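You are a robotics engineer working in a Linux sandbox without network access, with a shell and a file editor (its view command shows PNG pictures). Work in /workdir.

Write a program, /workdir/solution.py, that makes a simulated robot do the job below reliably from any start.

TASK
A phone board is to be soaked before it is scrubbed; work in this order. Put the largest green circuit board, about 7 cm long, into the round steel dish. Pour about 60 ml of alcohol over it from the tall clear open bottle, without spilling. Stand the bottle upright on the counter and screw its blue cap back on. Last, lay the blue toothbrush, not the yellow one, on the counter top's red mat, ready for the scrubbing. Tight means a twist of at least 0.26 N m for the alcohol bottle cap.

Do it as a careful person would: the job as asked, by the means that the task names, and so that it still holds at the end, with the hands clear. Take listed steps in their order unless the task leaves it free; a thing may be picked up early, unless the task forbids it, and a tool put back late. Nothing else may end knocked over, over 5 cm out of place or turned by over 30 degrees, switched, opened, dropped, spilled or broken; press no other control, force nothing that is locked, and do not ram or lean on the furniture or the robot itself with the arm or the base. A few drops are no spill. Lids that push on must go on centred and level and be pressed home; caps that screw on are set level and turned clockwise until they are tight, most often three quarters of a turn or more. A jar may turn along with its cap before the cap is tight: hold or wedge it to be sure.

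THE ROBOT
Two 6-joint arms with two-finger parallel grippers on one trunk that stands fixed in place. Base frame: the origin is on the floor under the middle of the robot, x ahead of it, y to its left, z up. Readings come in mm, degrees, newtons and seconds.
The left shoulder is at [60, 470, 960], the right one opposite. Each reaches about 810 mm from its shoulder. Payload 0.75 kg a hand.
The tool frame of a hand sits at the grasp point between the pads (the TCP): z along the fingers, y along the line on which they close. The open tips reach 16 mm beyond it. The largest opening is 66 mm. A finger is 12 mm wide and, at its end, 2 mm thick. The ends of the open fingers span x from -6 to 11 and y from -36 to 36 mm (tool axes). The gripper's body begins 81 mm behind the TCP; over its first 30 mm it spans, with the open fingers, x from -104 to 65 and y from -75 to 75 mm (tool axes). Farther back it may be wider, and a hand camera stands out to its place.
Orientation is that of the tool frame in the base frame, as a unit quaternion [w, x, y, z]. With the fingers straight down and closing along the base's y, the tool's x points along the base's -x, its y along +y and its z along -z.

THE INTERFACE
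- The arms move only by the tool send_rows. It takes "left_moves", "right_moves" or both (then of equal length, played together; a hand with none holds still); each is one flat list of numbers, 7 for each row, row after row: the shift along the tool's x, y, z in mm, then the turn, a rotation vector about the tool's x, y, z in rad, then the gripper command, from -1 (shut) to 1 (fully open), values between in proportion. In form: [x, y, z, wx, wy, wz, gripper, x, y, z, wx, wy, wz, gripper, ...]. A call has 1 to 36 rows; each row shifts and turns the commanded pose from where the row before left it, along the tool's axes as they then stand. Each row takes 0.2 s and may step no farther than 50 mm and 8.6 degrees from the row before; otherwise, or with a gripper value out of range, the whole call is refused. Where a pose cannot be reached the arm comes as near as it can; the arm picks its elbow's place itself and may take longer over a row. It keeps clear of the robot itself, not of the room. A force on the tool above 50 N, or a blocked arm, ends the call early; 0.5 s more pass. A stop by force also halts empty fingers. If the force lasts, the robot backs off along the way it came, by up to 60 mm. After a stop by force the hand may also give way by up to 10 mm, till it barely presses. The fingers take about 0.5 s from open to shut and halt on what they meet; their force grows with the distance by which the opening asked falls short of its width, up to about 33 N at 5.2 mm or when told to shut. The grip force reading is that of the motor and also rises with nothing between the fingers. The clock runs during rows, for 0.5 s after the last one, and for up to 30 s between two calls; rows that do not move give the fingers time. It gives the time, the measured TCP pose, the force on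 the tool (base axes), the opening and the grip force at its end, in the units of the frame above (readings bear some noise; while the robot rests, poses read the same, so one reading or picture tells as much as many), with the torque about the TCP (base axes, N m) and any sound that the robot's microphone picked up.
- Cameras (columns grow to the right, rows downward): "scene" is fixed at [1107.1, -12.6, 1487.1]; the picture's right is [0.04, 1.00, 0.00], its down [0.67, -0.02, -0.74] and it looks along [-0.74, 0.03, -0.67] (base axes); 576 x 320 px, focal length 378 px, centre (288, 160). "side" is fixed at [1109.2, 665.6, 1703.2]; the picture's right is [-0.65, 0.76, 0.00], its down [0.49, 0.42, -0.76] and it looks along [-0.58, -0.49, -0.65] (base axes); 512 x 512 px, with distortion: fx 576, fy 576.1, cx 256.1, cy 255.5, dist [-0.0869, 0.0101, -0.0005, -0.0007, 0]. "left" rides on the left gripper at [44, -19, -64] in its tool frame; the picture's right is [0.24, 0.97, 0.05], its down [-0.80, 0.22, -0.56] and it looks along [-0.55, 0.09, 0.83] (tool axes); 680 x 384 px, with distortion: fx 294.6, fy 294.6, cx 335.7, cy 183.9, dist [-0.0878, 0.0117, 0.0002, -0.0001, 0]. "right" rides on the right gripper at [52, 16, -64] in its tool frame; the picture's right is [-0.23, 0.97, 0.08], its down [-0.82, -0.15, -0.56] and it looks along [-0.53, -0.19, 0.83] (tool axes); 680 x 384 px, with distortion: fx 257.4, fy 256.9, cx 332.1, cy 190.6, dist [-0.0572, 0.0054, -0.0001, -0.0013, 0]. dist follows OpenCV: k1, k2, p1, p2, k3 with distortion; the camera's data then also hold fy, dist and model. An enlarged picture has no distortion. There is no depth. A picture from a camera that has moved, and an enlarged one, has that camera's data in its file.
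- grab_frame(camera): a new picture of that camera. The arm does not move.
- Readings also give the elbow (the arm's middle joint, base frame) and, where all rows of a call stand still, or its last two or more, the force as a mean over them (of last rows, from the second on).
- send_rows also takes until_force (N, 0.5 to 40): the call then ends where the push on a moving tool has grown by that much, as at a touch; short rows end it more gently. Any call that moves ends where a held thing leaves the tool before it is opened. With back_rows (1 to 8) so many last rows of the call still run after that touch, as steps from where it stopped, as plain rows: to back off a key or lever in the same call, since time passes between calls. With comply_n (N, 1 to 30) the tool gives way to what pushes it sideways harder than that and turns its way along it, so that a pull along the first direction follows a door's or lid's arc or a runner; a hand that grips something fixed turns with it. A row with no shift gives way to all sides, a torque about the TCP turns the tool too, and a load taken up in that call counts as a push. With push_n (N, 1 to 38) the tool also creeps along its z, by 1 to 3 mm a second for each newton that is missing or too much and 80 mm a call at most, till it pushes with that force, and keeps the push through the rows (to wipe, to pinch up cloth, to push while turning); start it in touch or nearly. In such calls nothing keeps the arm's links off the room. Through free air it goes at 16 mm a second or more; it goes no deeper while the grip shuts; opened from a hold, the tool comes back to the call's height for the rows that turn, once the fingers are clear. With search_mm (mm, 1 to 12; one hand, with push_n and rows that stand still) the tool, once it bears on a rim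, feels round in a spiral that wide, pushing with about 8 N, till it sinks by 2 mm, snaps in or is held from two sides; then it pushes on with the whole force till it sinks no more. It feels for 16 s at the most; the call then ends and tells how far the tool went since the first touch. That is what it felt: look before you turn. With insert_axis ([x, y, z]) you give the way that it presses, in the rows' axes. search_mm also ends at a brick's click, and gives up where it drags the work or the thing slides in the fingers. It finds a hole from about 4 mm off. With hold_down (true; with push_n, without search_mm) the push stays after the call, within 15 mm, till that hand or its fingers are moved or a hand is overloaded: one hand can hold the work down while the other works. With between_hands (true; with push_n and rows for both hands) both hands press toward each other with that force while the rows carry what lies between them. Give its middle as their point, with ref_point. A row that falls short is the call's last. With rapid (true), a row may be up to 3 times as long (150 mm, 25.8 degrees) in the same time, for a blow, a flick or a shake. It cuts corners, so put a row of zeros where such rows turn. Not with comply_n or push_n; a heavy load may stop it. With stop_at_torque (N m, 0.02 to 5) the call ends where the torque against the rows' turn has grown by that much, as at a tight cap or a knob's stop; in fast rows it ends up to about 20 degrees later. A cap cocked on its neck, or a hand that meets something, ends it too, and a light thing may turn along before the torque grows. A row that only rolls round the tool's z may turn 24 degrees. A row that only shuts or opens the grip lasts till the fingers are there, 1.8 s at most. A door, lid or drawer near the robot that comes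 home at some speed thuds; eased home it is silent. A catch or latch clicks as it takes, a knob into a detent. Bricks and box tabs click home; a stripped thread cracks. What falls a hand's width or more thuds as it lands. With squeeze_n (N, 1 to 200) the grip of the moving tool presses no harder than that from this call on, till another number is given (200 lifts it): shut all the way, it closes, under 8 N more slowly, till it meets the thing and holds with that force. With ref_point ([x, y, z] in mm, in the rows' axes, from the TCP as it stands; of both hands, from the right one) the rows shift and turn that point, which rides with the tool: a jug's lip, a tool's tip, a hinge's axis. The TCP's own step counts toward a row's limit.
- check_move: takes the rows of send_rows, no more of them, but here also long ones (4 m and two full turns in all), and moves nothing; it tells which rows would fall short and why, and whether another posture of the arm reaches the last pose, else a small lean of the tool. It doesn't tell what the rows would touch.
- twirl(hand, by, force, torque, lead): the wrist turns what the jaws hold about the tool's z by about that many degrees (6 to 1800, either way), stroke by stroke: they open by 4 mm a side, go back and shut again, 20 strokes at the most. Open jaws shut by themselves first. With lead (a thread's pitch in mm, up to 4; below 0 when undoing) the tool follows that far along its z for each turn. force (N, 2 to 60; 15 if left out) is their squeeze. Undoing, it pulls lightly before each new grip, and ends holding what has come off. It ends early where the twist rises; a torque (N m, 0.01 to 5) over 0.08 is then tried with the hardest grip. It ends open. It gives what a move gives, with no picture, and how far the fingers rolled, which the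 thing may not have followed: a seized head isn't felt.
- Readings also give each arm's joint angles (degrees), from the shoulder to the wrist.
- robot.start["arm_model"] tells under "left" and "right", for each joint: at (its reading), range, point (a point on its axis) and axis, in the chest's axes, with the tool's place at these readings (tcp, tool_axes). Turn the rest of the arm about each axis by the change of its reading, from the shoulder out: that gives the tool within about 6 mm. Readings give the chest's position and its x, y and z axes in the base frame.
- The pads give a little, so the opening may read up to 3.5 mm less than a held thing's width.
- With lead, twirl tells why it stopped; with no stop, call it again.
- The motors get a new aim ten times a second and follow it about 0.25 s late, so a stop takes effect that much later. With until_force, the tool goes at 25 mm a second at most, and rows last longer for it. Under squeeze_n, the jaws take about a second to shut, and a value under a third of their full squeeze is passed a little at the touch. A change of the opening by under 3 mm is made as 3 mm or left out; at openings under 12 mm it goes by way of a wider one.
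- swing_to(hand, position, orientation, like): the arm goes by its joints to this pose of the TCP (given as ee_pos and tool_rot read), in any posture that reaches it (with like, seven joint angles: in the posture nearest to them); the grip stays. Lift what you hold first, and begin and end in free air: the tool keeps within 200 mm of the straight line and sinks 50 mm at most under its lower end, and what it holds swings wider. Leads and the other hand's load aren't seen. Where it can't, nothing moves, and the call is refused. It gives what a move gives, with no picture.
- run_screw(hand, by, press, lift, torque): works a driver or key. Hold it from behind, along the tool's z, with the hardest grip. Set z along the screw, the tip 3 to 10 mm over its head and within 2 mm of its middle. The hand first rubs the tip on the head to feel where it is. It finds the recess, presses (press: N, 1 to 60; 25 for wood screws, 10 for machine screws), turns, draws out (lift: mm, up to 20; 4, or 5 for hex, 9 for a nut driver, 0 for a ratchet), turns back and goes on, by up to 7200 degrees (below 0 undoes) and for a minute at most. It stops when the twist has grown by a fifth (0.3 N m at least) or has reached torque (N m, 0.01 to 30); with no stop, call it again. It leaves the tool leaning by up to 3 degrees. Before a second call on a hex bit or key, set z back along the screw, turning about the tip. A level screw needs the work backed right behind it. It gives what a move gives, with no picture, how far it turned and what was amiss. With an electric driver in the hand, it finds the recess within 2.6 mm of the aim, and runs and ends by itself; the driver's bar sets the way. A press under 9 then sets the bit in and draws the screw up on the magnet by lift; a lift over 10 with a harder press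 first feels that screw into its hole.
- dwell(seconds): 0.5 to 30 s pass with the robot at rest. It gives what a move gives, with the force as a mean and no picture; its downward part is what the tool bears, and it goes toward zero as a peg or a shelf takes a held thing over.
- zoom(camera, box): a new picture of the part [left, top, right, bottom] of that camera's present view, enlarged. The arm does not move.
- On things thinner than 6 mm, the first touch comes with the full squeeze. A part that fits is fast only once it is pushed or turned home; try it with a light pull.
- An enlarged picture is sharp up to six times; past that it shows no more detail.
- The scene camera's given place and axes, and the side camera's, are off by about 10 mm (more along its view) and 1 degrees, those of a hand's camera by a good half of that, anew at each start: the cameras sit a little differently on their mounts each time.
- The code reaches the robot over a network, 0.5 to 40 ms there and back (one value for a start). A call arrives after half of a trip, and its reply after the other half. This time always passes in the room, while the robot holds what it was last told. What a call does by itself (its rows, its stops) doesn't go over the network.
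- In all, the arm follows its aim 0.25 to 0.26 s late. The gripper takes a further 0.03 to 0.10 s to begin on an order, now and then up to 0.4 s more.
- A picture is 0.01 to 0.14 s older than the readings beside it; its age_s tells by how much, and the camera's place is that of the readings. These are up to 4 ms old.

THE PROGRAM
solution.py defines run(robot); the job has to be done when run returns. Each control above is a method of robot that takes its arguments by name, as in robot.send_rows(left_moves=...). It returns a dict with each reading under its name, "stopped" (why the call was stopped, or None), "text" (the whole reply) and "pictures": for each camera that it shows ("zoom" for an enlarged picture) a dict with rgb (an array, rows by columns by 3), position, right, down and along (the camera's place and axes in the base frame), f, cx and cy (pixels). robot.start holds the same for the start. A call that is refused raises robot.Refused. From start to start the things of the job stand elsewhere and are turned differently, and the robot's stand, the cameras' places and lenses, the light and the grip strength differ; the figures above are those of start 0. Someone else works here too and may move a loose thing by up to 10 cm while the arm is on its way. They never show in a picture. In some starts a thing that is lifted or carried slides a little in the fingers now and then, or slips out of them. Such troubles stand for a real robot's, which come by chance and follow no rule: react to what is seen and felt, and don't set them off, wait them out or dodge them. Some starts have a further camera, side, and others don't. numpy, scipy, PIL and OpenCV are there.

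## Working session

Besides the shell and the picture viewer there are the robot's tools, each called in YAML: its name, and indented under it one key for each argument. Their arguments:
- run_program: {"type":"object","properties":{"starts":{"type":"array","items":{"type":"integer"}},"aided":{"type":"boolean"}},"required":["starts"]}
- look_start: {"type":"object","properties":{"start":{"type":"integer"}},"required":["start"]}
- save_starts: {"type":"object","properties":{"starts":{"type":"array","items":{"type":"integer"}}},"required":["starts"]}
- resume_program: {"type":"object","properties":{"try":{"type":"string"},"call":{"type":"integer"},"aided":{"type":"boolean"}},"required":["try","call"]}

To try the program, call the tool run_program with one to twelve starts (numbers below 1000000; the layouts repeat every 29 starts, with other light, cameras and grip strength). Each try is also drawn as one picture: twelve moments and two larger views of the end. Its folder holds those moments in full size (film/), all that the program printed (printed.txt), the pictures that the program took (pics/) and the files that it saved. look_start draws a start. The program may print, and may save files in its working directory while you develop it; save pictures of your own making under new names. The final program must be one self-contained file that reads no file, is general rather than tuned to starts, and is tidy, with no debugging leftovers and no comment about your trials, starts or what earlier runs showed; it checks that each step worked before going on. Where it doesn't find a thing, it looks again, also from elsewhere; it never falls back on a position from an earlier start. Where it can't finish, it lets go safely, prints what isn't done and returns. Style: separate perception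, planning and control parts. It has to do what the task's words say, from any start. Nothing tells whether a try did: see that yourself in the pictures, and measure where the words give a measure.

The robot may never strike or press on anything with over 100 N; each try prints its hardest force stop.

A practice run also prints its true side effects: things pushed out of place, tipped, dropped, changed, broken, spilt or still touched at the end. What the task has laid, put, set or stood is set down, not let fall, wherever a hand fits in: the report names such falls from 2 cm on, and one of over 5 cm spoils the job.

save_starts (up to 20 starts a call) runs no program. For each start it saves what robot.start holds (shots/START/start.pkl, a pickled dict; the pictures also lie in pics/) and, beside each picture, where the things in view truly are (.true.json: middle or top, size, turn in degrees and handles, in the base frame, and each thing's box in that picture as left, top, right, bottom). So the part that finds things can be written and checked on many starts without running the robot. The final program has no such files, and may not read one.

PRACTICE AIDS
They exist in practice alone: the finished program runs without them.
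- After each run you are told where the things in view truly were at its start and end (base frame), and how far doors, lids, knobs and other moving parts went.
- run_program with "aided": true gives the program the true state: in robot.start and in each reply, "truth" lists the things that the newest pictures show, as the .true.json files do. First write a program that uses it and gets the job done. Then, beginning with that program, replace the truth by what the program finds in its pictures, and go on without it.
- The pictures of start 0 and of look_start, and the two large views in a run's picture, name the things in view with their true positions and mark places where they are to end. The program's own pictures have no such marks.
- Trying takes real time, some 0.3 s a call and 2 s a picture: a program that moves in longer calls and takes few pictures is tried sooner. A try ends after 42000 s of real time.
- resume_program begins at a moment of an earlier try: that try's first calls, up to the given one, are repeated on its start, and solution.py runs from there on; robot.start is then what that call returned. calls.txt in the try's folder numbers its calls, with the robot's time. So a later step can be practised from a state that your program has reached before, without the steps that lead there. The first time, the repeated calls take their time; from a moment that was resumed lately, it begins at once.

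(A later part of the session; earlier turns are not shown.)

View /workdir/tmp/m.png

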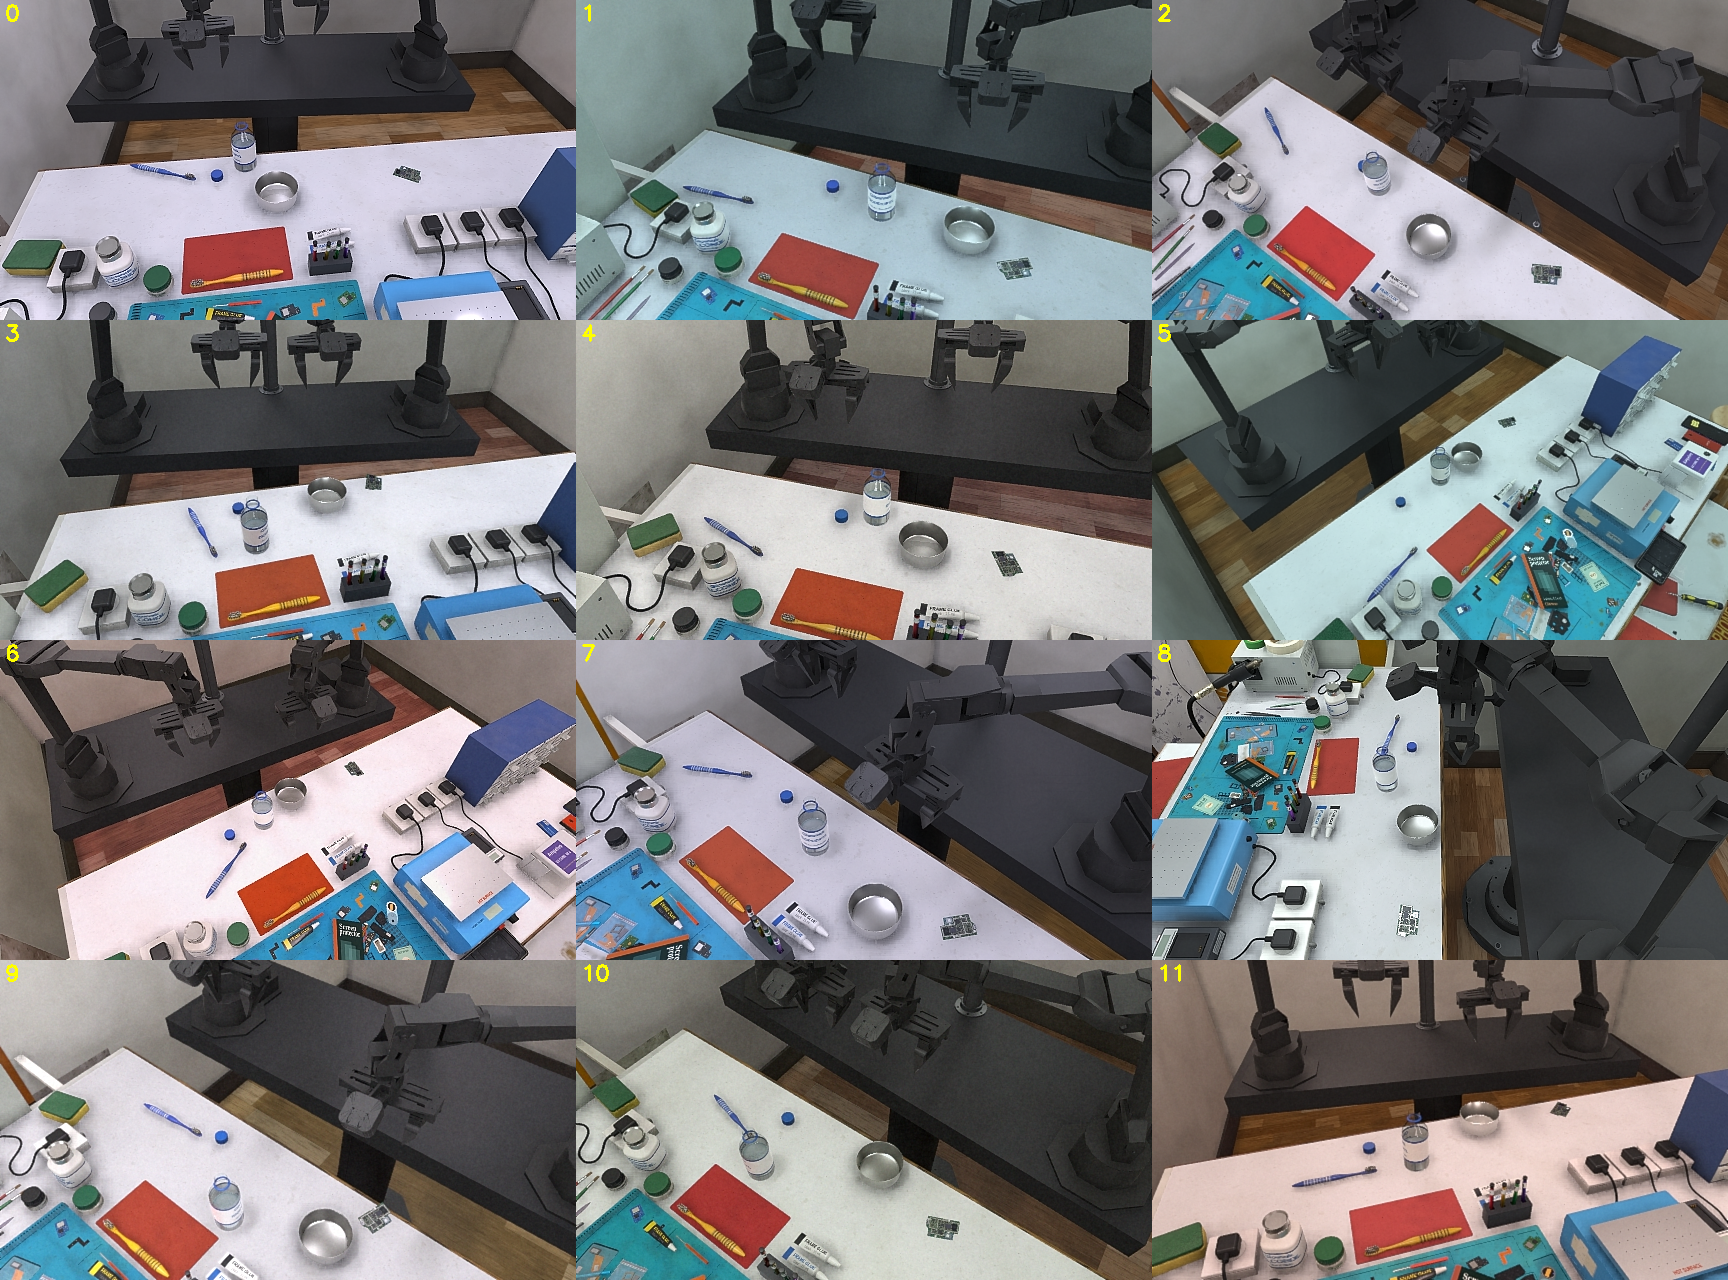

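```bash
cd /workdir && cat > dev/common.py <<'EOF'
import json,pickle,glob,numpy as np
def truth(s):
    T={}
    for f in glob.glob(f'/workdir/shots/{s}/pics/*.true.json'):
        for o in json.load(open(f))['things']:
            T.setdefault(o['name'],o)
    return T
def start(s):
    return pickle.load(open(f'/workdir/shots/{s}/start.pkl','rb'))
EOF
python3 -c "
import sys; sys.path.insert(0,'dev')
from common import *
for s in range(40):
    T=truth(s); d=start(s)
    def c(n,yaw=False):
        o=T.get(n)
        if not o: return '   none   '
        p=o.get('centre',o.get('top'))
        return '%4d,%4d'%(p[0],p[1])+(' /%4d'%o['yaw'] if yaw else '')+(' T%d'%o['tilt'] if o.get('tilt') else '')
    print('%2d'%s,'brd',c('donor board',1),'dish',c('steel wash dish'),'btl',c('alcohol bottle'),'cap',c('alcohol bottle cap'),'tb',c('old toothbrush',1),'mat',c('red heat mat',1),'ytb',c('toothbrush',1),'z',T['repair counter']['top'][2],T['repair counter']['yaw'],'side' in d['pictures'])
print(set((n,tuple(o['size'])) for s in range(40) for n,o in truth(s).items() if n in ('donor board','steel wash dish','alcohol bottle','alcohol bottle cap','old toothbrush','red heat mat')))
"

```

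```text
 0 brd  444, 333 /-119 dish  511,  -4 btl  395, -82 cap  436,-152 tb  413,-293 /-108 mat  659, -93 /  96 ytb    none    z 782.0 94.0 True
 1 brd  438, 235 / 117 dish  388, 133 btl  375, -55 cap  333,-186 tb  435,-432 / -89 mat  553,-133 /  86 ytb    none    z 783.0 85.0 True
 2 brd  347, 354 / 123 dish  450, 104 btl  417, -85 cap  401,-155 tb  467,-425 /-110 mat  611, -74 /  94 ytb    none    z 778.0 94.0 True
 3 brd  277, 267 / 163 dish  344, 123 btl  479, -58 cap  358,-105 tb  425,-191 /-153 mat  584, -32 /  99 ytb    none    z 774.0 96.0 True
 4 brd  450, 180 /-161 dish  454,   6 btl  373,-103 cap  389,-180 tb  487,-399 /-115 mat  604,-133 /  86 ytb  665,-139 /  87 z 782.0 85.0 True
 5 brd  453, 247 /  62 dish  458,  -1 btl  445,-112 cap  419,-258 tb  562,-422 / -87 mat  638,-212 /  86 ytb    none    z 773.0 86.0 True
 6 brd  338, 303 /  -3 dish  350,  53 btl  395, -61 cap  392,-169 tb  488,-214 / -56 mat  603,-102 /  94 ytb    none    z 786.0 94.0 True
 7 brd  342, 322 / -36 dish  437, 199 btl  405,  -7 cap  362,-162 tb  427,-358 / -56 mat  552, -79 /  93 ytb    none    z 779.0 94.0 True
 8 brd  410, 356 / -93 dish  403, 128 btl  496, -17 cap  439,-161 tb  509,-216 /  80 mat  645, -88 /  96 ytb  706, -83 /  97 z 777.0 92.0 True
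 9 brd  337, 173 / 160 dish  441, 118 btl  514, -62 cap  374,-213 tb  402,-349 / -86 mat  609,-161 /  89 ytb    none    z 781.0 89.0 True
10 brd  366, 285 / 117 dish  340, 104 btl  502, -96 cap  369,-146 tb  445,-249 /-100 mat  600, -74 /  93 ytb    none    z 785.0 93.0 True
11 brd  319, 292 / 138 dish  350,  52 btl  470,-125 cap  400,-231 tb  486,-307 / -84 mat  625,-162 /  97 ytb    none    z 780.0 96.0 True
12 brd  323, 161 /  72 T1 dish  384,   3 btl  511,-104 cap  416,-175 tb  561,-348 / -69 mat  624,-100 / 100 ytb    none    z 788.0 95.0 True
13 brd  291, 327 /  96 dish  388,  32 btl  462,-105 cap  397,-138 tb  522,-336 / -78 mat  594, -62 / 101 ytb    none    z 786.0 96.0 True
14 brd  366,  77 /  97 dish  451, 150 btl  488, -63 cap  357,-181 tb  461,-316 /  -2 mat  588,-131 /  92 ytb  649,-131 /  93 z 788.0 92.0 True
15 brd  473, 249 / -53 dish  394, -22 btl  489,-159 cap  421,-173 tb  472,-413 /-119 mat  617,-140 /  91 ytb    none    z 780.0 87.0 True
16 brd  315, 348 / -30 dish  431, 157 btl  365,  -9 cap  387, -99 tb  415,-211 / 143 mat  565, -15 /  83 ytb    none    z 784.0 96.0 True
17 brd  425, 243 / -52 dish  452, 136 btl  489,-182 cap  376,-218 tb  484,-361 / 172 mat  604,-170 /  85 ytb    none    z 788.0 86.0 True
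18 brd  357, 161 /-128 dish  430,  68 btl  482,-121 cap  429,-185 tb  573,-284 / -89 mat  638,-110 /  98 ytb    none    z 782.0 94.0 True
19 brd  374, 221 / -13 dish  457,  26 btl  477, -84 cap  355,-176 tb  354,-338 /-129 mat  580,-113 /  89 ytb    none    z 779.0 89.0 True
20 brd  288, 423 / -93 dish  405, 216 btl  366,   4 cap  367, -91 tb  445,-275 /-165 mat  588, -11 /  94 ytb    none    z 782.0 96.0 True
21 brd  410, 194 /  96 dish  454,  71 btl  317, -79 cap  347,-180 tb  400,-235 / -93 mat  573,-116 /  90 ytb  634,-117 /  91 z 775.0 90.0 True
22 brd  360, 270 /  45 dish  419, 115 btl  409, -97 cap  365,-184 tb  405,-370 /-180 mat  580,-149 /  93 ytb    none    z 776.0 88.0 True
23 brd  344, 252 / -83 dish  398, 111 btl  461,-190 cap  336,-189 tb  351,-374 /-169 mat  578,-159 /  84 ytb    none    z 781.0 84.0 True
24 brd  309, 333 / 129 dish  449, 157 btl  382, -96 cap  371,-206 tb  488,-295 /  71 mat  585,-143 /  92 ytb  646,-142 /  93 z 776.0 93.0 True
25 brd  341, 159 /   1 dish  461,  70 btl  479,-187 cap  396,-206 tb  500,-416 / -65 mat  604,-147 /  95 ytb    none    z 770.0 91.0 True
26 brd  312, 278 /  61 T1 dish  356,  61 btl  460, -96 cap  379,-158 tb  386,-282 /-129 mat  601,-103 / 100 ytb  662, -93 / 101 z 777.0 92.0 True
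27 brd  388, 137 / -46 dish  350, -42 btl  497,-183 cap  385,-220 tb  393,-362 /-115 mat  612,-173 /  92 ytb    none    z 771.0 90.0 True
28 brd  378, 241 /  43 dish  362, -23 btl  395,-160 cap  342,-246 tb  364,-445 /-156 mat  565,-212 /  85 ytb    none    z 786.0 86.0 True
29 brd  444, 333 /-119 dish  511,  -4 btl  395, -82 cap  436,-152 tb  413,-293 /-108 mat  659, -93 /  96 ytb    none    z 782.0 94.0 True
30 brd  438, 235 / 117 dish  388, 133 btl  375, -55 cap  333,-186 tb  435,-432 / -89 mat  553,-133 /  86 ytb    none    z 783.0 85.0 True
31 brd  347, 354 / 123 dish  450, 104 btl  417, -85 cap  401,-155 tb  467,-425 /-110 mat  611, -74 /  94 ytb  673, -70 /  95 z 778.0 94.0 True
32 brd  277, 267 / 163 dish  344, 123 btl  479, -58 cap  358,-105 tb  425,-191 /-153 mat  584, -32 /  99 ytb    none    z 774.0 96.0 True
33 brd  450, 180 /-161 dish  454,   6 btl  373,-103 cap  389,-180 tb  487,-399 /-115 mat  604,-133 /  86 ytb    none    z 782.0 85.0 True
34 brd  453, 247 /  62 dish  458,  -1 btl  445,-112 cap  419,-258 tb  562,-422 / -87 mat  638,-212 /  86 ytb  699,-217 /  87 z 773.0 86.0 True
35 brd  338, 303 /  -3 dish  350,  53 btl  395, -61 cap  392,-169 tb  488,-214 / -56 mat  603,-102 /  94 ytb  664, -99 /  95 z 786.0 94.0 True
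36 brd  342, 322 / -36 dish  437, 199 btl  405,  -7 cap  362,-162 tb  427,-358 / -56 mat  552, -79 /  93 ytb    none    z 779.0 94.0 True
37 brd  410, 356 / -93 dish  403, 128 btl  496, -17 cap  439,-161 tb  509,-216 /  80 mat  645, -88 /  96 ytb    none    z 777.0 92.0 True
38 brd  337, 173 / 160 dish  442, 118 btl  514, -62 cap  374,-213 tb  402,-349 / -86 mat  609,-161 /  89 ytb    none    z 781.0 89.0 True
39 brd  366, 285 / 117 dish  340, 104 btl  502, -96 cap  369,-146 tb  445,-249 /-100 mat  600, -74 /  93 ytb    none    z 785.0 93.0 True
{('steel wash dish', (100.0, 98.0, 42.0)), ('alcohol bottle cap', (30.0, 30.0, 16.0)), ('donor board', (68.0, 43.0, 4.0)), ('red heat mat', (200.0, 96.0)), ('alcohol bottle', (58.0, 58.0, 148.0)), ('old toothbrush', (184.0, 16.0, 14.0))}
```

```bash
cd /workdir && python3 -c "
import sys; sys.path.insert(0,'dev')
from common import *
from scipy.spatial.transform import Rotation as R
# things in the counter frame
A={}
for s in range(40):
    T=truth(s); c=T['repair counter']; a=np.radians(c['yaw']-90); M=np.array([[np.cos(a),np.sin(a)],[-np.sin(a),np.cos(a)]])
    for n,o in T.items():
        p=np.array(o.get('centre',o.get('top'))); q=M@(p[:2]-c['top'][:2])
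        A.setdefault(n,[]).append([*q,o.get('foot_top_z',[0,p[2]])[1]-c['top'][2],*(list(o.get('size',[0,0,0]))+[0])[:3]])
for n,v in A.items():
    v=np.array(v); print('%-24s n=%2d'%(n,len(v)),'x %5d..%5d y %5d..%5d top %4d'%(v[:,0].min(),v[:,0].max(),v[:,1].min(),v[:,1].max(),v[:,2].max()),v[0,3:])
for s in range(0,40,3):
    d=start(s)
    out=[]
    for h in ('left','right'):
        q=d[h+'_tool_rot']; Rm=R.from_quat([*q[1:],q[0]]).as_matrix(); p=d['pictures'][h]
        out.append('%s %s f%d %s'%(np.round(Rm.T@(p['position']-d[h+'_ee_pos'])),np.round(Rm.T@p['along'],2),p['f'],p['rgb'].shape[:2]))
    print(s,*out,d['pictures']['scene']['f'],d['pictures']['scene'].get('dist'), d['pictures'].get('side',{}).get('position'))
"

```

```text
donor board              n=40 x  -340.. -210 y   -26..  250 top    4 [68. 43.  4.]
steel wash dish          n=40 x  -316.. -169 y  -146..   67 top   43 [100.  98.  42.]
alcohol bottle           n=40 x  -319.. -148 y  -286.. -145 top  148 [ 58.  58. 148.]
repair counter           n=40 x     0..    0 y     0..    0 top    0 [1444.  693.    0.]
old toothbrush           n=40 x  -316.. -112 y  -583.. -346 top   15 [184.  16.  14.]
red heat mat             n=40 x   -81..  -49 y  -249.. -234 top    2 [200.  96.   0.]
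alcohol bottle cap       n=40 x  -290.. -263 y  -311.. -284 top   16 [30. 30. 16.]
dispenser dish           n=23 x   -34..  -20 y  -481.. -462 top   99 [0. 0. 0.]
black glue cap           n=38 x   -82..  -80 y    -8..   -1 top   22 [13. 13. 24.]
black glue tube          n=38 x   -82..  -80 y   -48..  -45 top   24 [ 18.  24. 101.]
clear glue cap           n=30 x   -47..  -45 y    -8..   -1 top   22 [13. 13. 24.]
hex screwdriver          n=27 x    -8..    0 y   -29..    0 top  111 [ 9.  9. 95.]
clear glue tube          n=29 x   -47..  -45 y   -47..  -46 top   24 [ 18.  24. 101.]
tripoint screwdriver     n=27 x    -2..    0 y   -47..  -22 top  111 [ 9.  9. 95.]
star screwdriver         n=30 x    -4..    0 y   -71..  -47 top  111 [ 9.  9. 95.]
screen warmer plug       n=13 x   -45..  -43 y   168..  169 top   55 [36. 54. 43.]
cross screwdriver        n=33 x    -4..   -1 y   -95..  -69 top  111 [ 9.  9. 95.]
screwdriver block        n= 3 x    -1..    0 y   -58..  -58 top   41 [88. 30. 38.]
alcohol dispenser        n= 9 x   -34..  -20 y  -481.. -463 top   90 [62. 62. 90.]
flux tub lid             n= 9 x    -2..    7 y  -398.. -395 top   36 [50. 50. 11.]
flux tub                 n= 7 x    -2..    7 y  -396.. -395 top   32 [52. 52. 32.]
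toothbrush               n= 9 x    -4..   11 y  -244.. -240 top   16 [184.  16.  14.]
hot-air station plug     n= 6 x   -44..  -35 y  -560.. -559 top   55 [36. 54. 43.]
cell charger plug        n= 1 x   -44..  -44 y   257..  257 top   54 [36. 54. 43.]
0 [ 44. -19. -65.] [-0.55  0.09  0.83] f294 (384, 680) [ 52.  16. -65.] [-0.53 -0.19  0.83] f257 (384, 680) 377.8 None [1109.2  665.6 1703.2]
3 [ 56. -15. -69.] [-0.61  0.11  0.79] f270 (384, 680) [ 46.   5. -63.] [-0.59 -0.21  0.78] f282 (384, 680) 361.4 None [1077.5  662.7 1611.2]
6 [ 50. -20. -67.] [-0.62  0.12  0.77] f243 (384, 680) [ 47.  15. -64.] [-0.56 -0.18  0.81] f266 (384, 680) 320.5 None [ 415.3  595.  1588.1]
9 [ 55. -19. -68.] [-0.55  0.2   0.81] f279 (384, 680) [ 47.  16. -67.] [-0.56 -0.17  0.81] f227 (384, 680) 439.6 None [ 786.9 -535.4 1583.5]
12 [ 50. -10. -63.] [-0.61  0.14  0.78] f340 (384, 680) [ 47.  18. -68.] [-0.51 -0.19  0.84] f224 (384, 680) 439.6 None [ 837.1 -380.3 1678.8]
15 [ 50. -11. -67.] [-0.57  0.11  0.82] f271 (384, 680) [ 49.  18. -66.] [-0.56 -0.17  0.81] f243 (384, 680) 411.2 None [1313.8  273.9 2274.3]
18 [ 50. -16. -64.] [-0.57  0.15  0.81] f232 (384, 680) [ 53.   7. -63.] [-0.55 -0.19  0.81] f231 (384, 680) 439.6 None [1129.6 -576.9 1782.6]
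21 [ 57.  -9. -67.] [-0.64  0.17  0.75] f216 (384, 680) [ 45.  18. -66.] [-0.6  -0.14  0.79] f310 (384, 680) 385.3 None [1022.2 -395.7 1807.7]
24 [ 47. -18. -64.] [-0.55  0.2   0.81] f261 (384, 680) [ 44.  10. -63.] [-0.58 -0.18  0.8 ] f278 (384, 680) 409.1 None [1174.4  133.4 1870.3]
27 [ 53.  -9. -66.] [-0.63  0.14  0.77] f294 (384, 680) [ 52.  20. -67.] [-0.54 -0.08  0.84] f280 (384, 680) 439.6 None [ 834.9 -450.8 1619.3]
30 [ 50.  -8. -65.] [-0.54  0.15  0.83] f228 (384, 680) [ 43.  15. -63.] [-0.65 -0.12  0.75] f271 (384, 680) 339.1 None [1067.    86.7 1437.1]
33 [ 49. -15. -64.] [-0.55  0.1   0.83] f269 (384, 680) [ 46.   5. -63.] [-0.54 -0.18  0.82] f266 (384, 680) 439.6 None [ 790.7 -435.8 1652.1]
36 [ 51. -17. -64.] [-0.63  0.2   0.75] f247 (384, 680) [ 50.  15. -66.] [-0.57 -0.16  0.8 ] f264 (384, 680) 400.3 None [1087.6 -144.8 1436. ]
39 [ 57.  -9. -68.] [-0.59  0.2   0.78] f239 (384, 680) [ 45.   9. -64.] [-0.59 -0.21  0.78] f288 (384, 680) 439.6 None [ 664.3 -541.4 1548.6]
```

```bash
cd /workdir && cat > solution.py <<'EOF'
import numpy as np, pickle, time, os, sys
def run(robot):
    print(dir(robot)); print(os.getcwd(), sys.version)
    s=robot.start
    T={o['name']:o for o in s['truth']} if isinstance(s['truth'],list) else s['truth']
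    print(str(s['truth'])[:600])
    def proj(p,X):
        d=np.array(X)-p['position']; z=d@p['along']
        return p['cx']+p['f']*(d@p['right'])/z, p['cy']+p['f']*(d@p['down'])/z
    for cam in ('scene','right'):
        for n in ('alcohol bottle','steel wash dish','donor board','alcohol bottle cap','old toothbrush'):
            if cam=='right' and n in ('donor board','steel wash dish'): continue
            u,v=proj(s['pictures'][cam],T[n]['centre'])
            w=45 if cam=='scene' else 70
            r=robot.zoom(camera=cam,box=[int(u-w),int(v-w),int(u+w),int(v+w)])
            p=r['pictures']['zoom']
            print(cam,n,[int(u-w),int(v-w),int(u+w),int(v+w)],{k:(v if k!='rgb' else v.shape) for k,v in p.items()})
    print(r.keys()); print(r['text'])
    r=robot.grab_frame(camera='left'); print(r.keys(), r['text'])
    def show(r):
        print({k:v for k,v in r.items() if k not in('pictures','text','truth') and not k.startswith('left')}, list(r.get('pictures',{})))
    r=robot.send_rows(right_moves=[0,0,0,0,0,0,1]); print(r['text']); show(r)
    r=robot.send_rows(right_moves=[0,0,0,0,0,0,1]); show(r)
    r=robot.send_rows(right_moves=[0,-30,0,0,0,0,1]*3); show(r)
    r=robot.send_rows(right_moves=[0,0,0,0,0,0,1]); show(r)
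    r=robot.send_rows(right_moves=[0,0,30,0,0,0,1]*3); show(r)
    r=robot.send_rows(right_moves=[0,0,0,0,0,0,1]); show(r)
    for i in range(4):
        r=robot.send_rows(right_moves=[-2,0,0,0,0,0,1]); show(r)
    r=robot.check_move(right_moves=[-900,0,0,0,0,0,1]); print(r)
    r=robot.dwell(seconds=1); print(r['text'])
EOF
```

```text
(no output)
```

run_program:
  starts: [0]
  aided: true

```text
start 0: the program ran to its end; ended at 10 s after 21 calls; force stops 0; side effects: none; picture: runs/003_start0/film.png
truly, at the start (base frame, mm): donor board middle [444.0, 333.0, 784.0], turned -119.0 degrees; steel wash dish middle [511.0, -4.0, 803.0], turned 31.0 degrees; alcohol bottle middle [395.0, -82.0, 856.0], turned 21.0 degrees; repair counter top [699.0, 156.0, 782.0], turned 94.0 degrees; old toothbrush middle [413.0, -293.0, 789.0], turned -108.0 degrees; red heat mat top [659.0, -93.0, 784.0], turned 96.0 degrees; alcohol bottle cap middle [436.0, -152.0, 790.0], turned 58.0 degrees; dispenser dish middle [697.0, -317.0, 881.0], slid to -0.0 (shut 0.0, open 5.0)
truly, at the end (base frame, mm): donor board middle [444.0, 333.0, 784.0], turned -119.0 degrees; steel wash dish middle [511.0, -4.0, 803.0], turned 31.0 degrees; alcohol bottle middle [395.0, -82.0, 856.0], turned 21.0 degrees; repair counter top [699.0, 156.0, 782.0], turned 94.0 degrees; old toothbrush middle [413.0, -293.0, 789.0], turned -108.0 degrees; red heat mat top [659.0, -93.0, 784.0], turned 96.0 degrees; alcohol bottle cap middle [436.0, -152.0, 790.0], turned 58.0 degrees; dispenser dish middle [697.0, -317.0, 881.0], slid to -0.0 (shut 0.0, open 5.0); alcohol dispenser middle [697.0, -317.0, 827.0], turned 113.0 degrees; hot-air station plug middle [696.0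, -405.0, 815.0], turned 94.0 degrees; flux tub lid middle [725.0, -238.0, 812.0], turned 98.0 degrees; flux tub middle [725.0, -238.0, 798.0], turned 98.0 degrees; sponge middle [659.0, -500.0, 799.0]
truly, parts that move: dispenser dish slides from 0 (shut) to 5 (open) mm: -0 at the start, -0 to -0 on the way, -0 at the end
name': 'steel wash dish', 'centre': [511.0, -4.0, 803.0], 'size': [100.0, 98.0, 42.0], 'yaw': 31.0, 'tilt': 0, 'foot_top_z': [782.0, 825.0]}, {'name': 'alcohol bottle', 'centre': [395.0, -82.0, 856.0], 'size': [58.0, 58.0, 148.0], 'yaw': 21.0, 'tilt': 0, 'foot_top_z': [782.0, 930.0]}, {'name': 'repair counter', 'top': [699.0, 156.0, 782.0], 'size': [1444.0, 693.0], 'yaw': 94.0}, {'name': 'old toothbrush', 'centre': [413.0, -293.0, 789.0], 'size': [184.0, 16.0, 14.0], 'yaw': -108.0, 'tilt': 0, 'foot_top_z': [782.0, 797.0]}, {'name': 'red heat mat', 'top': [659.0, -93.0, 784.0], 'size': [200.0, 96.0], 'yaw': 96.0}, {'name': 'alcohol bottle cap', 'centre': [436.0, -152.0, 790.0], 'size': [30.0, 30.0, 16.0], 'yaw': 58.0, 'tilt': 0, 'foot_top_z': [782.0, 798.0]}, {'name': 'dispenser dish', 'centre': [697.0, -317.0, 881.0], 'handles': [[697.0, -317.0, 882.0]], 'moves': 'slides', 'axis': [0.0, 0.0, -1.0], 'now': -0.0, 'shut_open': [0.0, 5.0]}, {'name': 'alcohol dispenser', 'centre': [697.0, -317.0, 827.0], 'size': [62.0, 62.0, 90.0], 'yaw': 113.0, 'tilt': 0, 'foot_top_z': [782.0, 872.0]}, {'name': 'hot-air station plug', 'centre': [696.0, -405.0, 815.0], 'size': [36.0, 54.0, 43.0], 'yaw': 94.0, 'tilt': 0, 'foot_top_z': [794.0, 837.0]}, {'name': 'flux tub lid', 'centre': [725.0, -238.0, 812.0], 'size': [50.0, 50.0, 11.0], 'yaw': 98.0, 'tilt': 0, 'foot_top_z': [807.0, 818.0]}, {'name': 'flux tub', 'centre': [725.0, -238.0, 798.0], 'size': [52.0, 52.0, 32.0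], 'yaw': 98.0, 'tilt': 0, 'foot_top_z': [782.0, 814.0]}, {'name': 'sponge', 'centre': [659.0, -500.0, 799.0], 'corners': [[626.0, -543.0, 785.0], [686.0, -547.0, 799.0], [692.0, -457.0, 811.0], [632.0, -454.0, 799.0]], 'top_z': 814.0}], 'pictures': {}}
t: 9.6
left_ee_pos: [284.3, 60.0, 1099.7]
left_tool_rot: [-0.003, 0.001, 1.0, 0.005]
left_ft_force: [-5.1, 9.8, -7.0]
left_mean force: [-5.2, 9.33, -6.97]
left_wrist_torque: [-0.21, -0.2, 0.0]
left_finger_gap: 65.9
left_finger_force: 0.1
left_joint angles: [61.3, 26.2, 0.0, 45.1, 0.0, 109.5, 61.2]
left_elbow: [148.9, 307.0, 1203.1]
right_ee_pos: [322.6, -247.8, 948.4]
right_tool_rot: [-0.003, 0.0, 1.0, -0.002]
right_ft_force: [-11.1, -8.5, -4.5]
right_mean force: [-11.75, -8.69, -4.74]
right_wrist_torque: [0.15, -0.33, -0.01]
right_finger_gap: 65.9
right_finger_force: 0.0
right_joint angles: [40.2, 1.3, 0.0, 110.3, 0.1, 68.9, 40.1]
right_elbow: [111.1, -427.1, 1258.9]
chest position: [0.1, 0.2, 960.0]
chest axes: [[1.0, 0.0, 0.0], [0.0, 1.0, 0.0], [0.0, 0.0, 1.0]]
```

```bash
cd /workdir && ls -R runs/003_start0 | head -60; cat runs/003_start0/calls.txt | cut -c1-200; cut -c1-900 runs/003_start0/printed.txt | grep -v "^left\|^chest" | head -120
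```

```text
runs/003_start0:
calls.txt
film
film.png
pics
printed.txt
solution.py

runs/003_start0/film:
00_0s.png
01_0s.png
02_0s.png
03_5s.png
04_5s.png
05_5s.png
06_5s.png
07_5s.png
08_5s.png
09_10s.png
10_10s.png
11_10s.png

runs/003_start0/pics:
000_left.json
000_left.png
000_right.json
000_right.png
000_scene.json
000_scene.png
000_side.json
000_side.png
001_zoom.json
001_zoom.png
002_zoom.json
002_zoom.png
003_zoom.json
003_zoom.png
004_zoom.json
004_zoom.png
005_zoom.json
005_zoom.png
006_zoom.json
006_zoom.png
007_zoom.json
007_zoom.png
008_zoom.json
008_zoom.png
009_left.json
009_left.png
1 0.0 s zoom
2 0.1 s zoom
3 0.1 s zoom
4 0.1 s zoom
5 0.1 s zoom
6 0.1 s zoom
7 0.1 s zoom
8 0.1 s zoom
9 0.2 s grab_frame
10 0.9 s send_rows
11 1.6 s send_rows
12 2.7 s send_rows
13 3.4 s send_rows
14 4.5 s send_rows
15 5.2 s send_rows
16 6.0 s send_rows
17 6.7 s send_rows
18 7.4 s send_rows
19 8.1 s send_rows
20 8.1 s check_move
21 9.6 s dwell
['Refused', '__class__', '__copy__', '__deepcopy__', '__delattr__', '__dict__', '__dir__', '__doc__', '__eq__', '__firstlineno__', '__format__', '__ge__', '__getattr__', '__getattribute__', '__getstate__', '__gt__', '__hash__', '__init__', '__init_subclass__', '__le__', '__lt__', '__module__', '__ne__', '__new__', '__reduce__', '__reduce_ex__', '__repr__', '__setattr__', '__sizeof__', '__static_attributes__', '__str__', '__subclasshook__', '__weakref__', '_answer', '_n', 'start']
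/workdir/runs/003_start0 3.13.15 (main, Aug  5 2026, 12:25:43) [GCC 15.3.0]
[{'name': 'donor board', 'centre': [444.0, 333.0, 784.0], 'size': [68.0, 43.0, 4.0], 'yaw': -119.0, 'tilt': 0, 'foot_top_z': [782.0, 786.0]}, {'name': 'steel wash dish', 'centre': [511.0, -4.0, 803.0], 'size': [100.0, 98.0, 42.0], 'yaw': 31.0, 'tilt': 0, 'foot_top_z': [782.0, 825.0]}, {'name': 'alcohol bottle', 'centre': [395.0, -82.0, 856.0], 'size': [58.0, 58.0, 148.0], 'yaw': 21.0, 'tilt': 0, 'foot_top_z': [782.0, 930.0]}, {'name': 'repair counter', 'top': [699.0, 156.0, 782.0], 'size': [1444.0, 693.0], 'yaw': 94.0}, {'name': 'old toothbrush', 'centre': [413.0, -293.0, 789.0], 'size': [184.
scene alcohol bottle [205, 110, 295, 200] {'position': array([1107.1,  -12.6, 1487.1]), 'right': array([0.0366, 0.9993, 0.    ]), 'down': array([ 0.673 , -0.0247, -0.7392]), 'along': array([-0.7387,  0.0271, -0.6735]), 'f': 1343.4, 'cx': 423.1, 'cy': 177.8, 'age_s': 0.073, 'rgb': (320, 576, 3)}
scene steel wash dish [237, 158, 327, 248] {'position': array([1107.1,  -12.6, 1487.1]), 'right': array([0.0366, 0.9993, 0.    ]), 'down': array([ 0.673 , -0.0247, -0.7392]), 'along': array([-0.7387,  0.0271, -0.6735]), 'f': 1343.4, 'cx': 309.3, 'cy': 7.1, 'age_s': 0.093, 'rgb': (320, 576, 3)}
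scene donor board [367, 140, 457, 230] {'position': array([1107.1,  -12.6, 1487.1]), 'right': array([0.0366, 0.9993, 0.    ]), 'down': array([ 0.673 , -0.0247, -0.7392]), 'along': array([-0.7387,  0.0271, -0.6735]), 'f': 1343.4, 'cx': -152.9, 'cy': 71.1, 'age_s': 0.113, 'rgb': (320, 576, 3)}
scene alcohol bottle cap [178, 141, 268, 231] {'position': array([1107.1,  -12.6, 1487.1]), 'right': array([0.0366, 0.9993, 0.    ]), 'down': array([ 0.673 , -0.0247, -0.7392]), 'along': array([-0.7387,  0.0271, -0.6735]), 'f': 1343.4, 'cx': 519.1, 'cy': 67.6, 'age_s': 0.123, 'rgb': (320, 576, 3)}
scene old toothbrush [124, 136, 214, 226] {'position': array([1107.1,  -12.6, 1487.1]), 'right': array([0.0366, 0.9993, 0.    ]), 'down': array([ 0.673 , -0.0247, -0.7392]), 'along': array([-0.7387,  0.0271, -0.6735]), 'f': 1343.4, 'cx': 711.1, 'cy': 85.3, 'age_s': 0.077, 'rgb': (320, 576, 3)}
right alcohol bottle [369, 83, 509, 223] {'position': array([ 266.6, -139.7, 1100.7]), 'right': array([ 0.2283,  0.9692, -0.0916]), 'down': array([ 0.8217, -0.1413,  0.552 ]), 'along': array([ 0.5222, -0.2014, -0.8287]), 'f': 679.8, 'cx': 47.6, 'cy': 296.3, 'age_s': 0.037, 'rgb': (385, 680, 3)}
right alcohol bottle cap [303, 98, 443, 238] {'position': array([ 266.6, -139.7, 1100.7]), 'right': array([ 0.2283,  0.9692, -0.0916]), 'down': array([ 0.8217, -0.1413,  0.552 ]), 'along': array([ 0.5222, -0.2013, -0.8287]), 'f': 694.0, 'cx': 226.8, 'cy': 255.1, 'age_s': 0.024, 'rgb': (385, 680, 3)}
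right old toothbrush [201, 99, 341, 239] {'position': array([ 266.6, -139.7, 1100.7]), 'right': array([ 0.2283,  0.9692, -0.0916]), 'down': array([ 0.8217, -0.1413,  0.552 ]), 'along': array([ 0.5222, -0.2013, -0.8287]), 'f': 693.0, 'cx': 507.8, 'cy': 252.1, 'age_s': 0.044, 'rgb': (385, 680, 3)}
dict_keys(['stopped', 'text', '2.69 times; it has an f, cx and cy of its own', 'truth', 'pictures'])
2.69 times; it has an f, cx and cy of its own
dict_keys(['stopped', 'text', 'taken', 'truth', 'pictures']) taken
t: 0.9
right_ee_pos: [317.6, -155.9, 1035.5]
right_tool_rot: [-0.004, 0.0, 1.0, -0.004]
right_ft_force: [-0.7, -0.3, -0.7]
right_mean force: [-1.53, -0.78, -1.54]
right_wrist_torque: [0.04, -0.2, -0.01]
right_finger_gap: 65.9
right_finger_force: 0.0
right_joint angles: [50.6, 9.6, 0.0, 82.4, 0.1, 88.7, 50.5]
right_elbow: [129.0, -386.0, 1245.9]
right joints allow a turn about the tool's z of: [120.0, -220.0]
{'stopped': None, 't': 0.9, 'right_ee_pos': [317.6, -155.9, 1035.5], 'right_tool_rot': [-0.004, 0.0, 1.0, -0.004], 'right_ft_force': [-0.7, -0.3, -0.7], 'right_mean force': [-1.53, -0.78, -1.54], 'right_wrist_torque': [0.04, -0.2, -0.01], 'right_finger_gap': 65.9, 'right_finger_force': 0.0, 'right_joint angles': [50.6, 9.6, 0.0, 82.4, 0.1, 88.7, 50.5], 'right_elbow': [129.0, -386.0, 1245.9], "right joints allow a turn about the tool's z of": [120.0, -220.0], 'chest position': [0.1, 0.2, 960.0], 'chest axes': [[1.0, 0.0, 0.0], [0.0, 1.0, 0.0], [0.0, 0.0, 1.0]]} []
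{'stopped': None, 't': 1.6, 'right_ee_pos': [317.6, -155.9, 1035.5], 'right_tool_rot': [-0.004, 0.0, 1.0, -0.004], 'right_ft_force': [-1.5, -0.7, -0.6], 'right_mean force': [-1.12, -0.35, -1.13], 'right_wrist_torque': [0.08, -0.23, -0.02], 'right_finger_gap': 65.9, 'right_finger_force': 0.1, 'right_joint angles': [50.6, 9.6, 0.0, 82.4, 0.1, 88.7, 50.5], 'right_elbow': [129.0, -386.0, 1245.9], "right joints allow a turn about the tool's z of": [120.0, -220.0], 'chest position': [0.1, 0.2, 960.0], 'chest axes': [[1.0, 0.0, 0.0], [0.0, 1.0, 0.0], [0.0, 0.0, 1.0]]} []
{'stopped': None, 't': 2.7, 'right_ee_pos': [320.9, -244.8, 1034.8], 'right_tool_rot': [-0.011, 0.0, 1.0, -0.008], 'right_ft_force': [10.8, 10.5, 6.1], 'right_wrist_torque': [-0.34, 0.27, -0.03], 'right_finger_gap': 65.9, 'right_finger_force': 0.0, 'right_joint angles': [40.7, -1.6, 0.0, 96.7, 0.1, 86.4, 40.7], 'right_elbow': [99.1, -436.1, 1261.9], "right joints allow a turn about the tool's z of": [130.0, -210.0], 'chest position': [0.1, 0.2, 960.0], 'chest axes': [[1.0, 0.0, 0.0], [0.0, 1.0, 0.0], [0.0, 0.0, 1.0]]} []
{'stopped': None, 't': 3.4, 'right_ee_pos': [320.8, -246.0, 1034.7], 'right_tool_rot': [-0.011, 0.0, 1.0, -0.008], 'right_ft_force': [11.4, 10.7, 6.3], 'right_mean force': [12.16, 11.67, 6.19], 'right_wrist_torque': [-0.39, 0.26, -0.01], 'right_finger_gap': 65.9, 'right_finger_force': 0.1, 'right_joint angles': [40.6, -1.8, 0.0, 97.0, 0.1, 86.3, 40.6], 'right_elbow': [98.0, -436.8, 1261.9], "right joints allow a turn about the tool's z of": [130.0, -210.0], 'chest position': [0.1, 0.2, 960.0], 'chest axes': [[1.0, 0.0, 0.0], [0.0, 1.0, 0.0], [0.0, 0.0, 1.0]]} []
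{'stopped': None, 't': 4.5, 'right_ee_pos': [318.4, -246.7, 953.8], 'right_tool_rot': [0.0, 0.0, 1.0, 0.001], 'right_ft_force': [3.1, 1.4, 6.7], 'right_wrist_torque': [-0.34, 0.22, 0.05], 'right_finger_gap': 65.9, 'right_finger_force': 0.0, 'right_joint angles': [40.8, 0.2, 0.0, 110.5, 0.1, 69.2, 40.7], 'right_elbow': [106.1, -429.9, 1260.2], "right joints allow a turn about the tool's z of": [130.0, -210.0], 'chest position': [0.1, 0.2, 960.0], 'chest axes': [[1.0, 0.0, 0.0], [0.0, 1.0, 0.0], [0.0, 0.0, 1.0]]} []
{'stopped': None, 't': 5.2, 'right_ee_pos': [318.6, -246.4, 952.1], 'right_tool_rot': [0.0, 0.0, 1.0, 0.001], 'right_ft_force': [1.8, 1.2, 6.8], 'right_mean force': [2.49, 1.59, 7.08], 'right_wrist_torque': [-0.38, 0.26, 0.03], 'right_finger_gap': 65.9, 'right_finger_force': 0.0, 'right_joint angles': [40.8, 0.4, 0.0, 110.7, 0.1, 68.9, 40.7], 'right_elbow': [107.0, -430.1, 1259.7], "right joints allow a turn about the tool's z of": [130.0, -210.0], 'chest position': [0.1, 0.2, 960.0], 'chest axes': [[1.0, 0.0, 0.0], [0.0, 1.0, 0.0], [0.0, 0.0, 1.0]]} []
{'stopped': None, 't': 6.0, 'right_ee_pos': [318.5, -246.4, 950.9], 'right_tool_rot': [-0.001, 0.0, 1.0, 0.0], 'right_ft_force': [-1.0, -0.8, 5.1], 'right_wrist_torque': [-0.36, 0.24, 0.03], 'right_finger_gap': 65.9, 'right_finger_force': 0.0, 'right_joint angles': [40.8, 0.6, 0.0, 110.7, 0.1, 68.9, 40.7], 'right_elbow': [107.0, -428.9, 1259.0], "right joints allow a turn about the tool's z of": [130.0, -210.0], 'chest position': [0.1, 0.2, 960.0], 'chest axes': [[1.0, 0.0, 0.0], [0.0, 1.0, 0.0], [0.0, 0.0, 1.0]]} []
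{'stopped': None, 't': 6.7, 'right_ee_pos': [318.9, -247.1, 949.3], 'right_tool_rot': [-0.003, 0.0, 1.0, -0.001], 'right_ft_force': [-6.2, -3.7, 1.9], 'right_wrist_torque': [-0.31, 0.22, 0.0], 'right_finger_gap': 65.9, 'right_finger_force': 0.0, 'right_joint angles': [40.7, 0.8, 0.0, 110.7, 0.1, 68.9, 40.5], 'right_elbow': [108.0, -427.9, 1259.1], "right joints allow a turn about the tool's z of": [130.0, -210.0], 'chest position': [0.1, 0.2, 960.0], 'chest axes': [[1.0, 0.0, 0.0], [0.0, 1.0, 0.0], [0.0, 0.0, 1.0]]} []
{'stopped': None, 't': 7.4, 'right_ee_pos': [319.5, -247.8, 948.1], 'right_tool_rot': [-0.004, 0.0, 1.0, -0.003], 'right_ft_force': [-9.8, -7.6, -1.8], 'right_wrist_torque': [-0.15, 0.0, 0.0], 'right_finger_gap': 65.9, 'right_finger_force': 0.1, 'right_joint angles': [40.5, 1.0, 0.0, 110.7, 0.1, 68.9, 40.4], 'right_elbow': [109.1, -428.1, 1258.9], "right joints allow a turn about the tool's z of": [130.0, -210.0], 'chest position': [0.1, 0.2, 960.0], 'chest axes': [[1.0, 0.0, 0.0], [0.0, 1.0, 0.0], [0.0, 0.0, 1.0]]} []
{'stopped': None, 't': 8.1, 'right_ee_pos': [322.5, -247.8, 948.3], 'right_tool_rot': [-0.003, 0.0, 1.0, -0.002], 'right_ft_force': [-12.3, -8.4, -4.6], 'right_wrist_torque': [0.19, -0.32, 0.0], 'right_finger_gap': 65.9, 'right_finger_force': 0.1, 'right_joint angles': [40.2, 1.3, 0.0, 110.3, 0.1, 68.9, 40.1], 'right_elbow': [111.1, -427.1, 1258.9], "right joints allow a turn about the tool's z of": [130.0, -210.0], 'chest position': [0.1, 0.2, 960.0], 'chest axes': [[1.0, 0.0, 0.0], [0.0, 1.0, 0.0], [0.0, 0.0, 1.0]]} []
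{'stopped': None, 'text': 'right hand would fall short: row 1 (row 1: the arm is stretched; short by 636.0 mm and 0.0 degrees; no clear posture reaches the last pose from here)', 'right hand would fall short': 'row 1 (row 1: the arm is stretched; short by 636.0 mm and 0.0 degrees; no clear posture reaches the last pose from here)', 'truth': [{'name': 'donor board', 'centre': [444.0, 333.0, 784.0], 'size': [68.0, 43.0, 4.0], 'yaw': -119.0, 'tilt': 0, 'foot_top_z': [782.0, 786.0]}, {'name': 'steel wash dish', 'centre': [511.0, -4.0, 803.0], 'size': [100.0, 98.0, 42.0], 'yaw': 31.0, 'tilt': 0, 'foot_top_z': [782.0, 825.0]}, {'name': 'alcohol bottle', 'centre': [395.0, -82.0, 856.0], 'size': [58.0, 58.0, 148.0], 'yaw': 21.0, 'tilt': 0, 'foot_top_z': [782.0, 930.0]}, {'name': 'repair counter', 'top': [699.0, 156.0, 782.0], 'size': [1444.0, 693.0], 'yaw': 94.0}, {'name': 'old toothbrush', 'cen
t: 9.6
right_ee_pos: [322.6, -247.8, 948.4]
right_tool_rot: [-0.003, 0.0, 1.0, -0.002]
right_ft_force: [-11.1, -8.5, -4.5]
right_mean force: [-11.75, -8.69, -4.74]
right_wrist_torque: [0.15, -0.33, -0.01]
right_finger_gap: 65.9
right_finger_force: 0.0
right_joint angles: [40.2, 1.3, 0.0, 110.3, 0.1, 68.9, 40.1]
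right_elbow: [111.1, -427.1, 1258.9]
```

```bash
cd /workdir && cat > dev/mont.py <<'EOF'
import sys,cv2,numpy as np,os
# usage: mont.py cols scale files...
cols=int(sys.argv[1]); sc=float(sys.argv[2]); fs=sys.argv[3:]
ims=[]
for f in fs:
    im=cv2.imread(f)
    if sc!=1: im=cv2.resize(im,None,fx=sc,fy=sc,interpolation=cv2.INTER_AREA if sc<1 else cv2.INTER_CUBIC)
    cv2.putText(im,os.path.basename(f)[:-4],(4,14),0,0.45,(0,255,255),1)
    ims.append(im)
H=max(i.shape[0] for i in ims); W=max(i.shape[1] for i in ims)
rows=(len(ims)+cols-1)//cols
M=np.zeros((rows*H,cols*W,3),np.uint8)
for k,i in enumerate(ims):
    M[(k//cols)*H:(k//cols)*H+i.shape[0],(k%cols)*W:(k%cols)*W+i.shape[1]]=i
cv2.imwrite('/workdir/tmp/m.png',M)
EOF
python3 dev/mont.py 2 1 runs/003_start0/pics/00[1-8]_zoom.png
```

```text
(no output)
```

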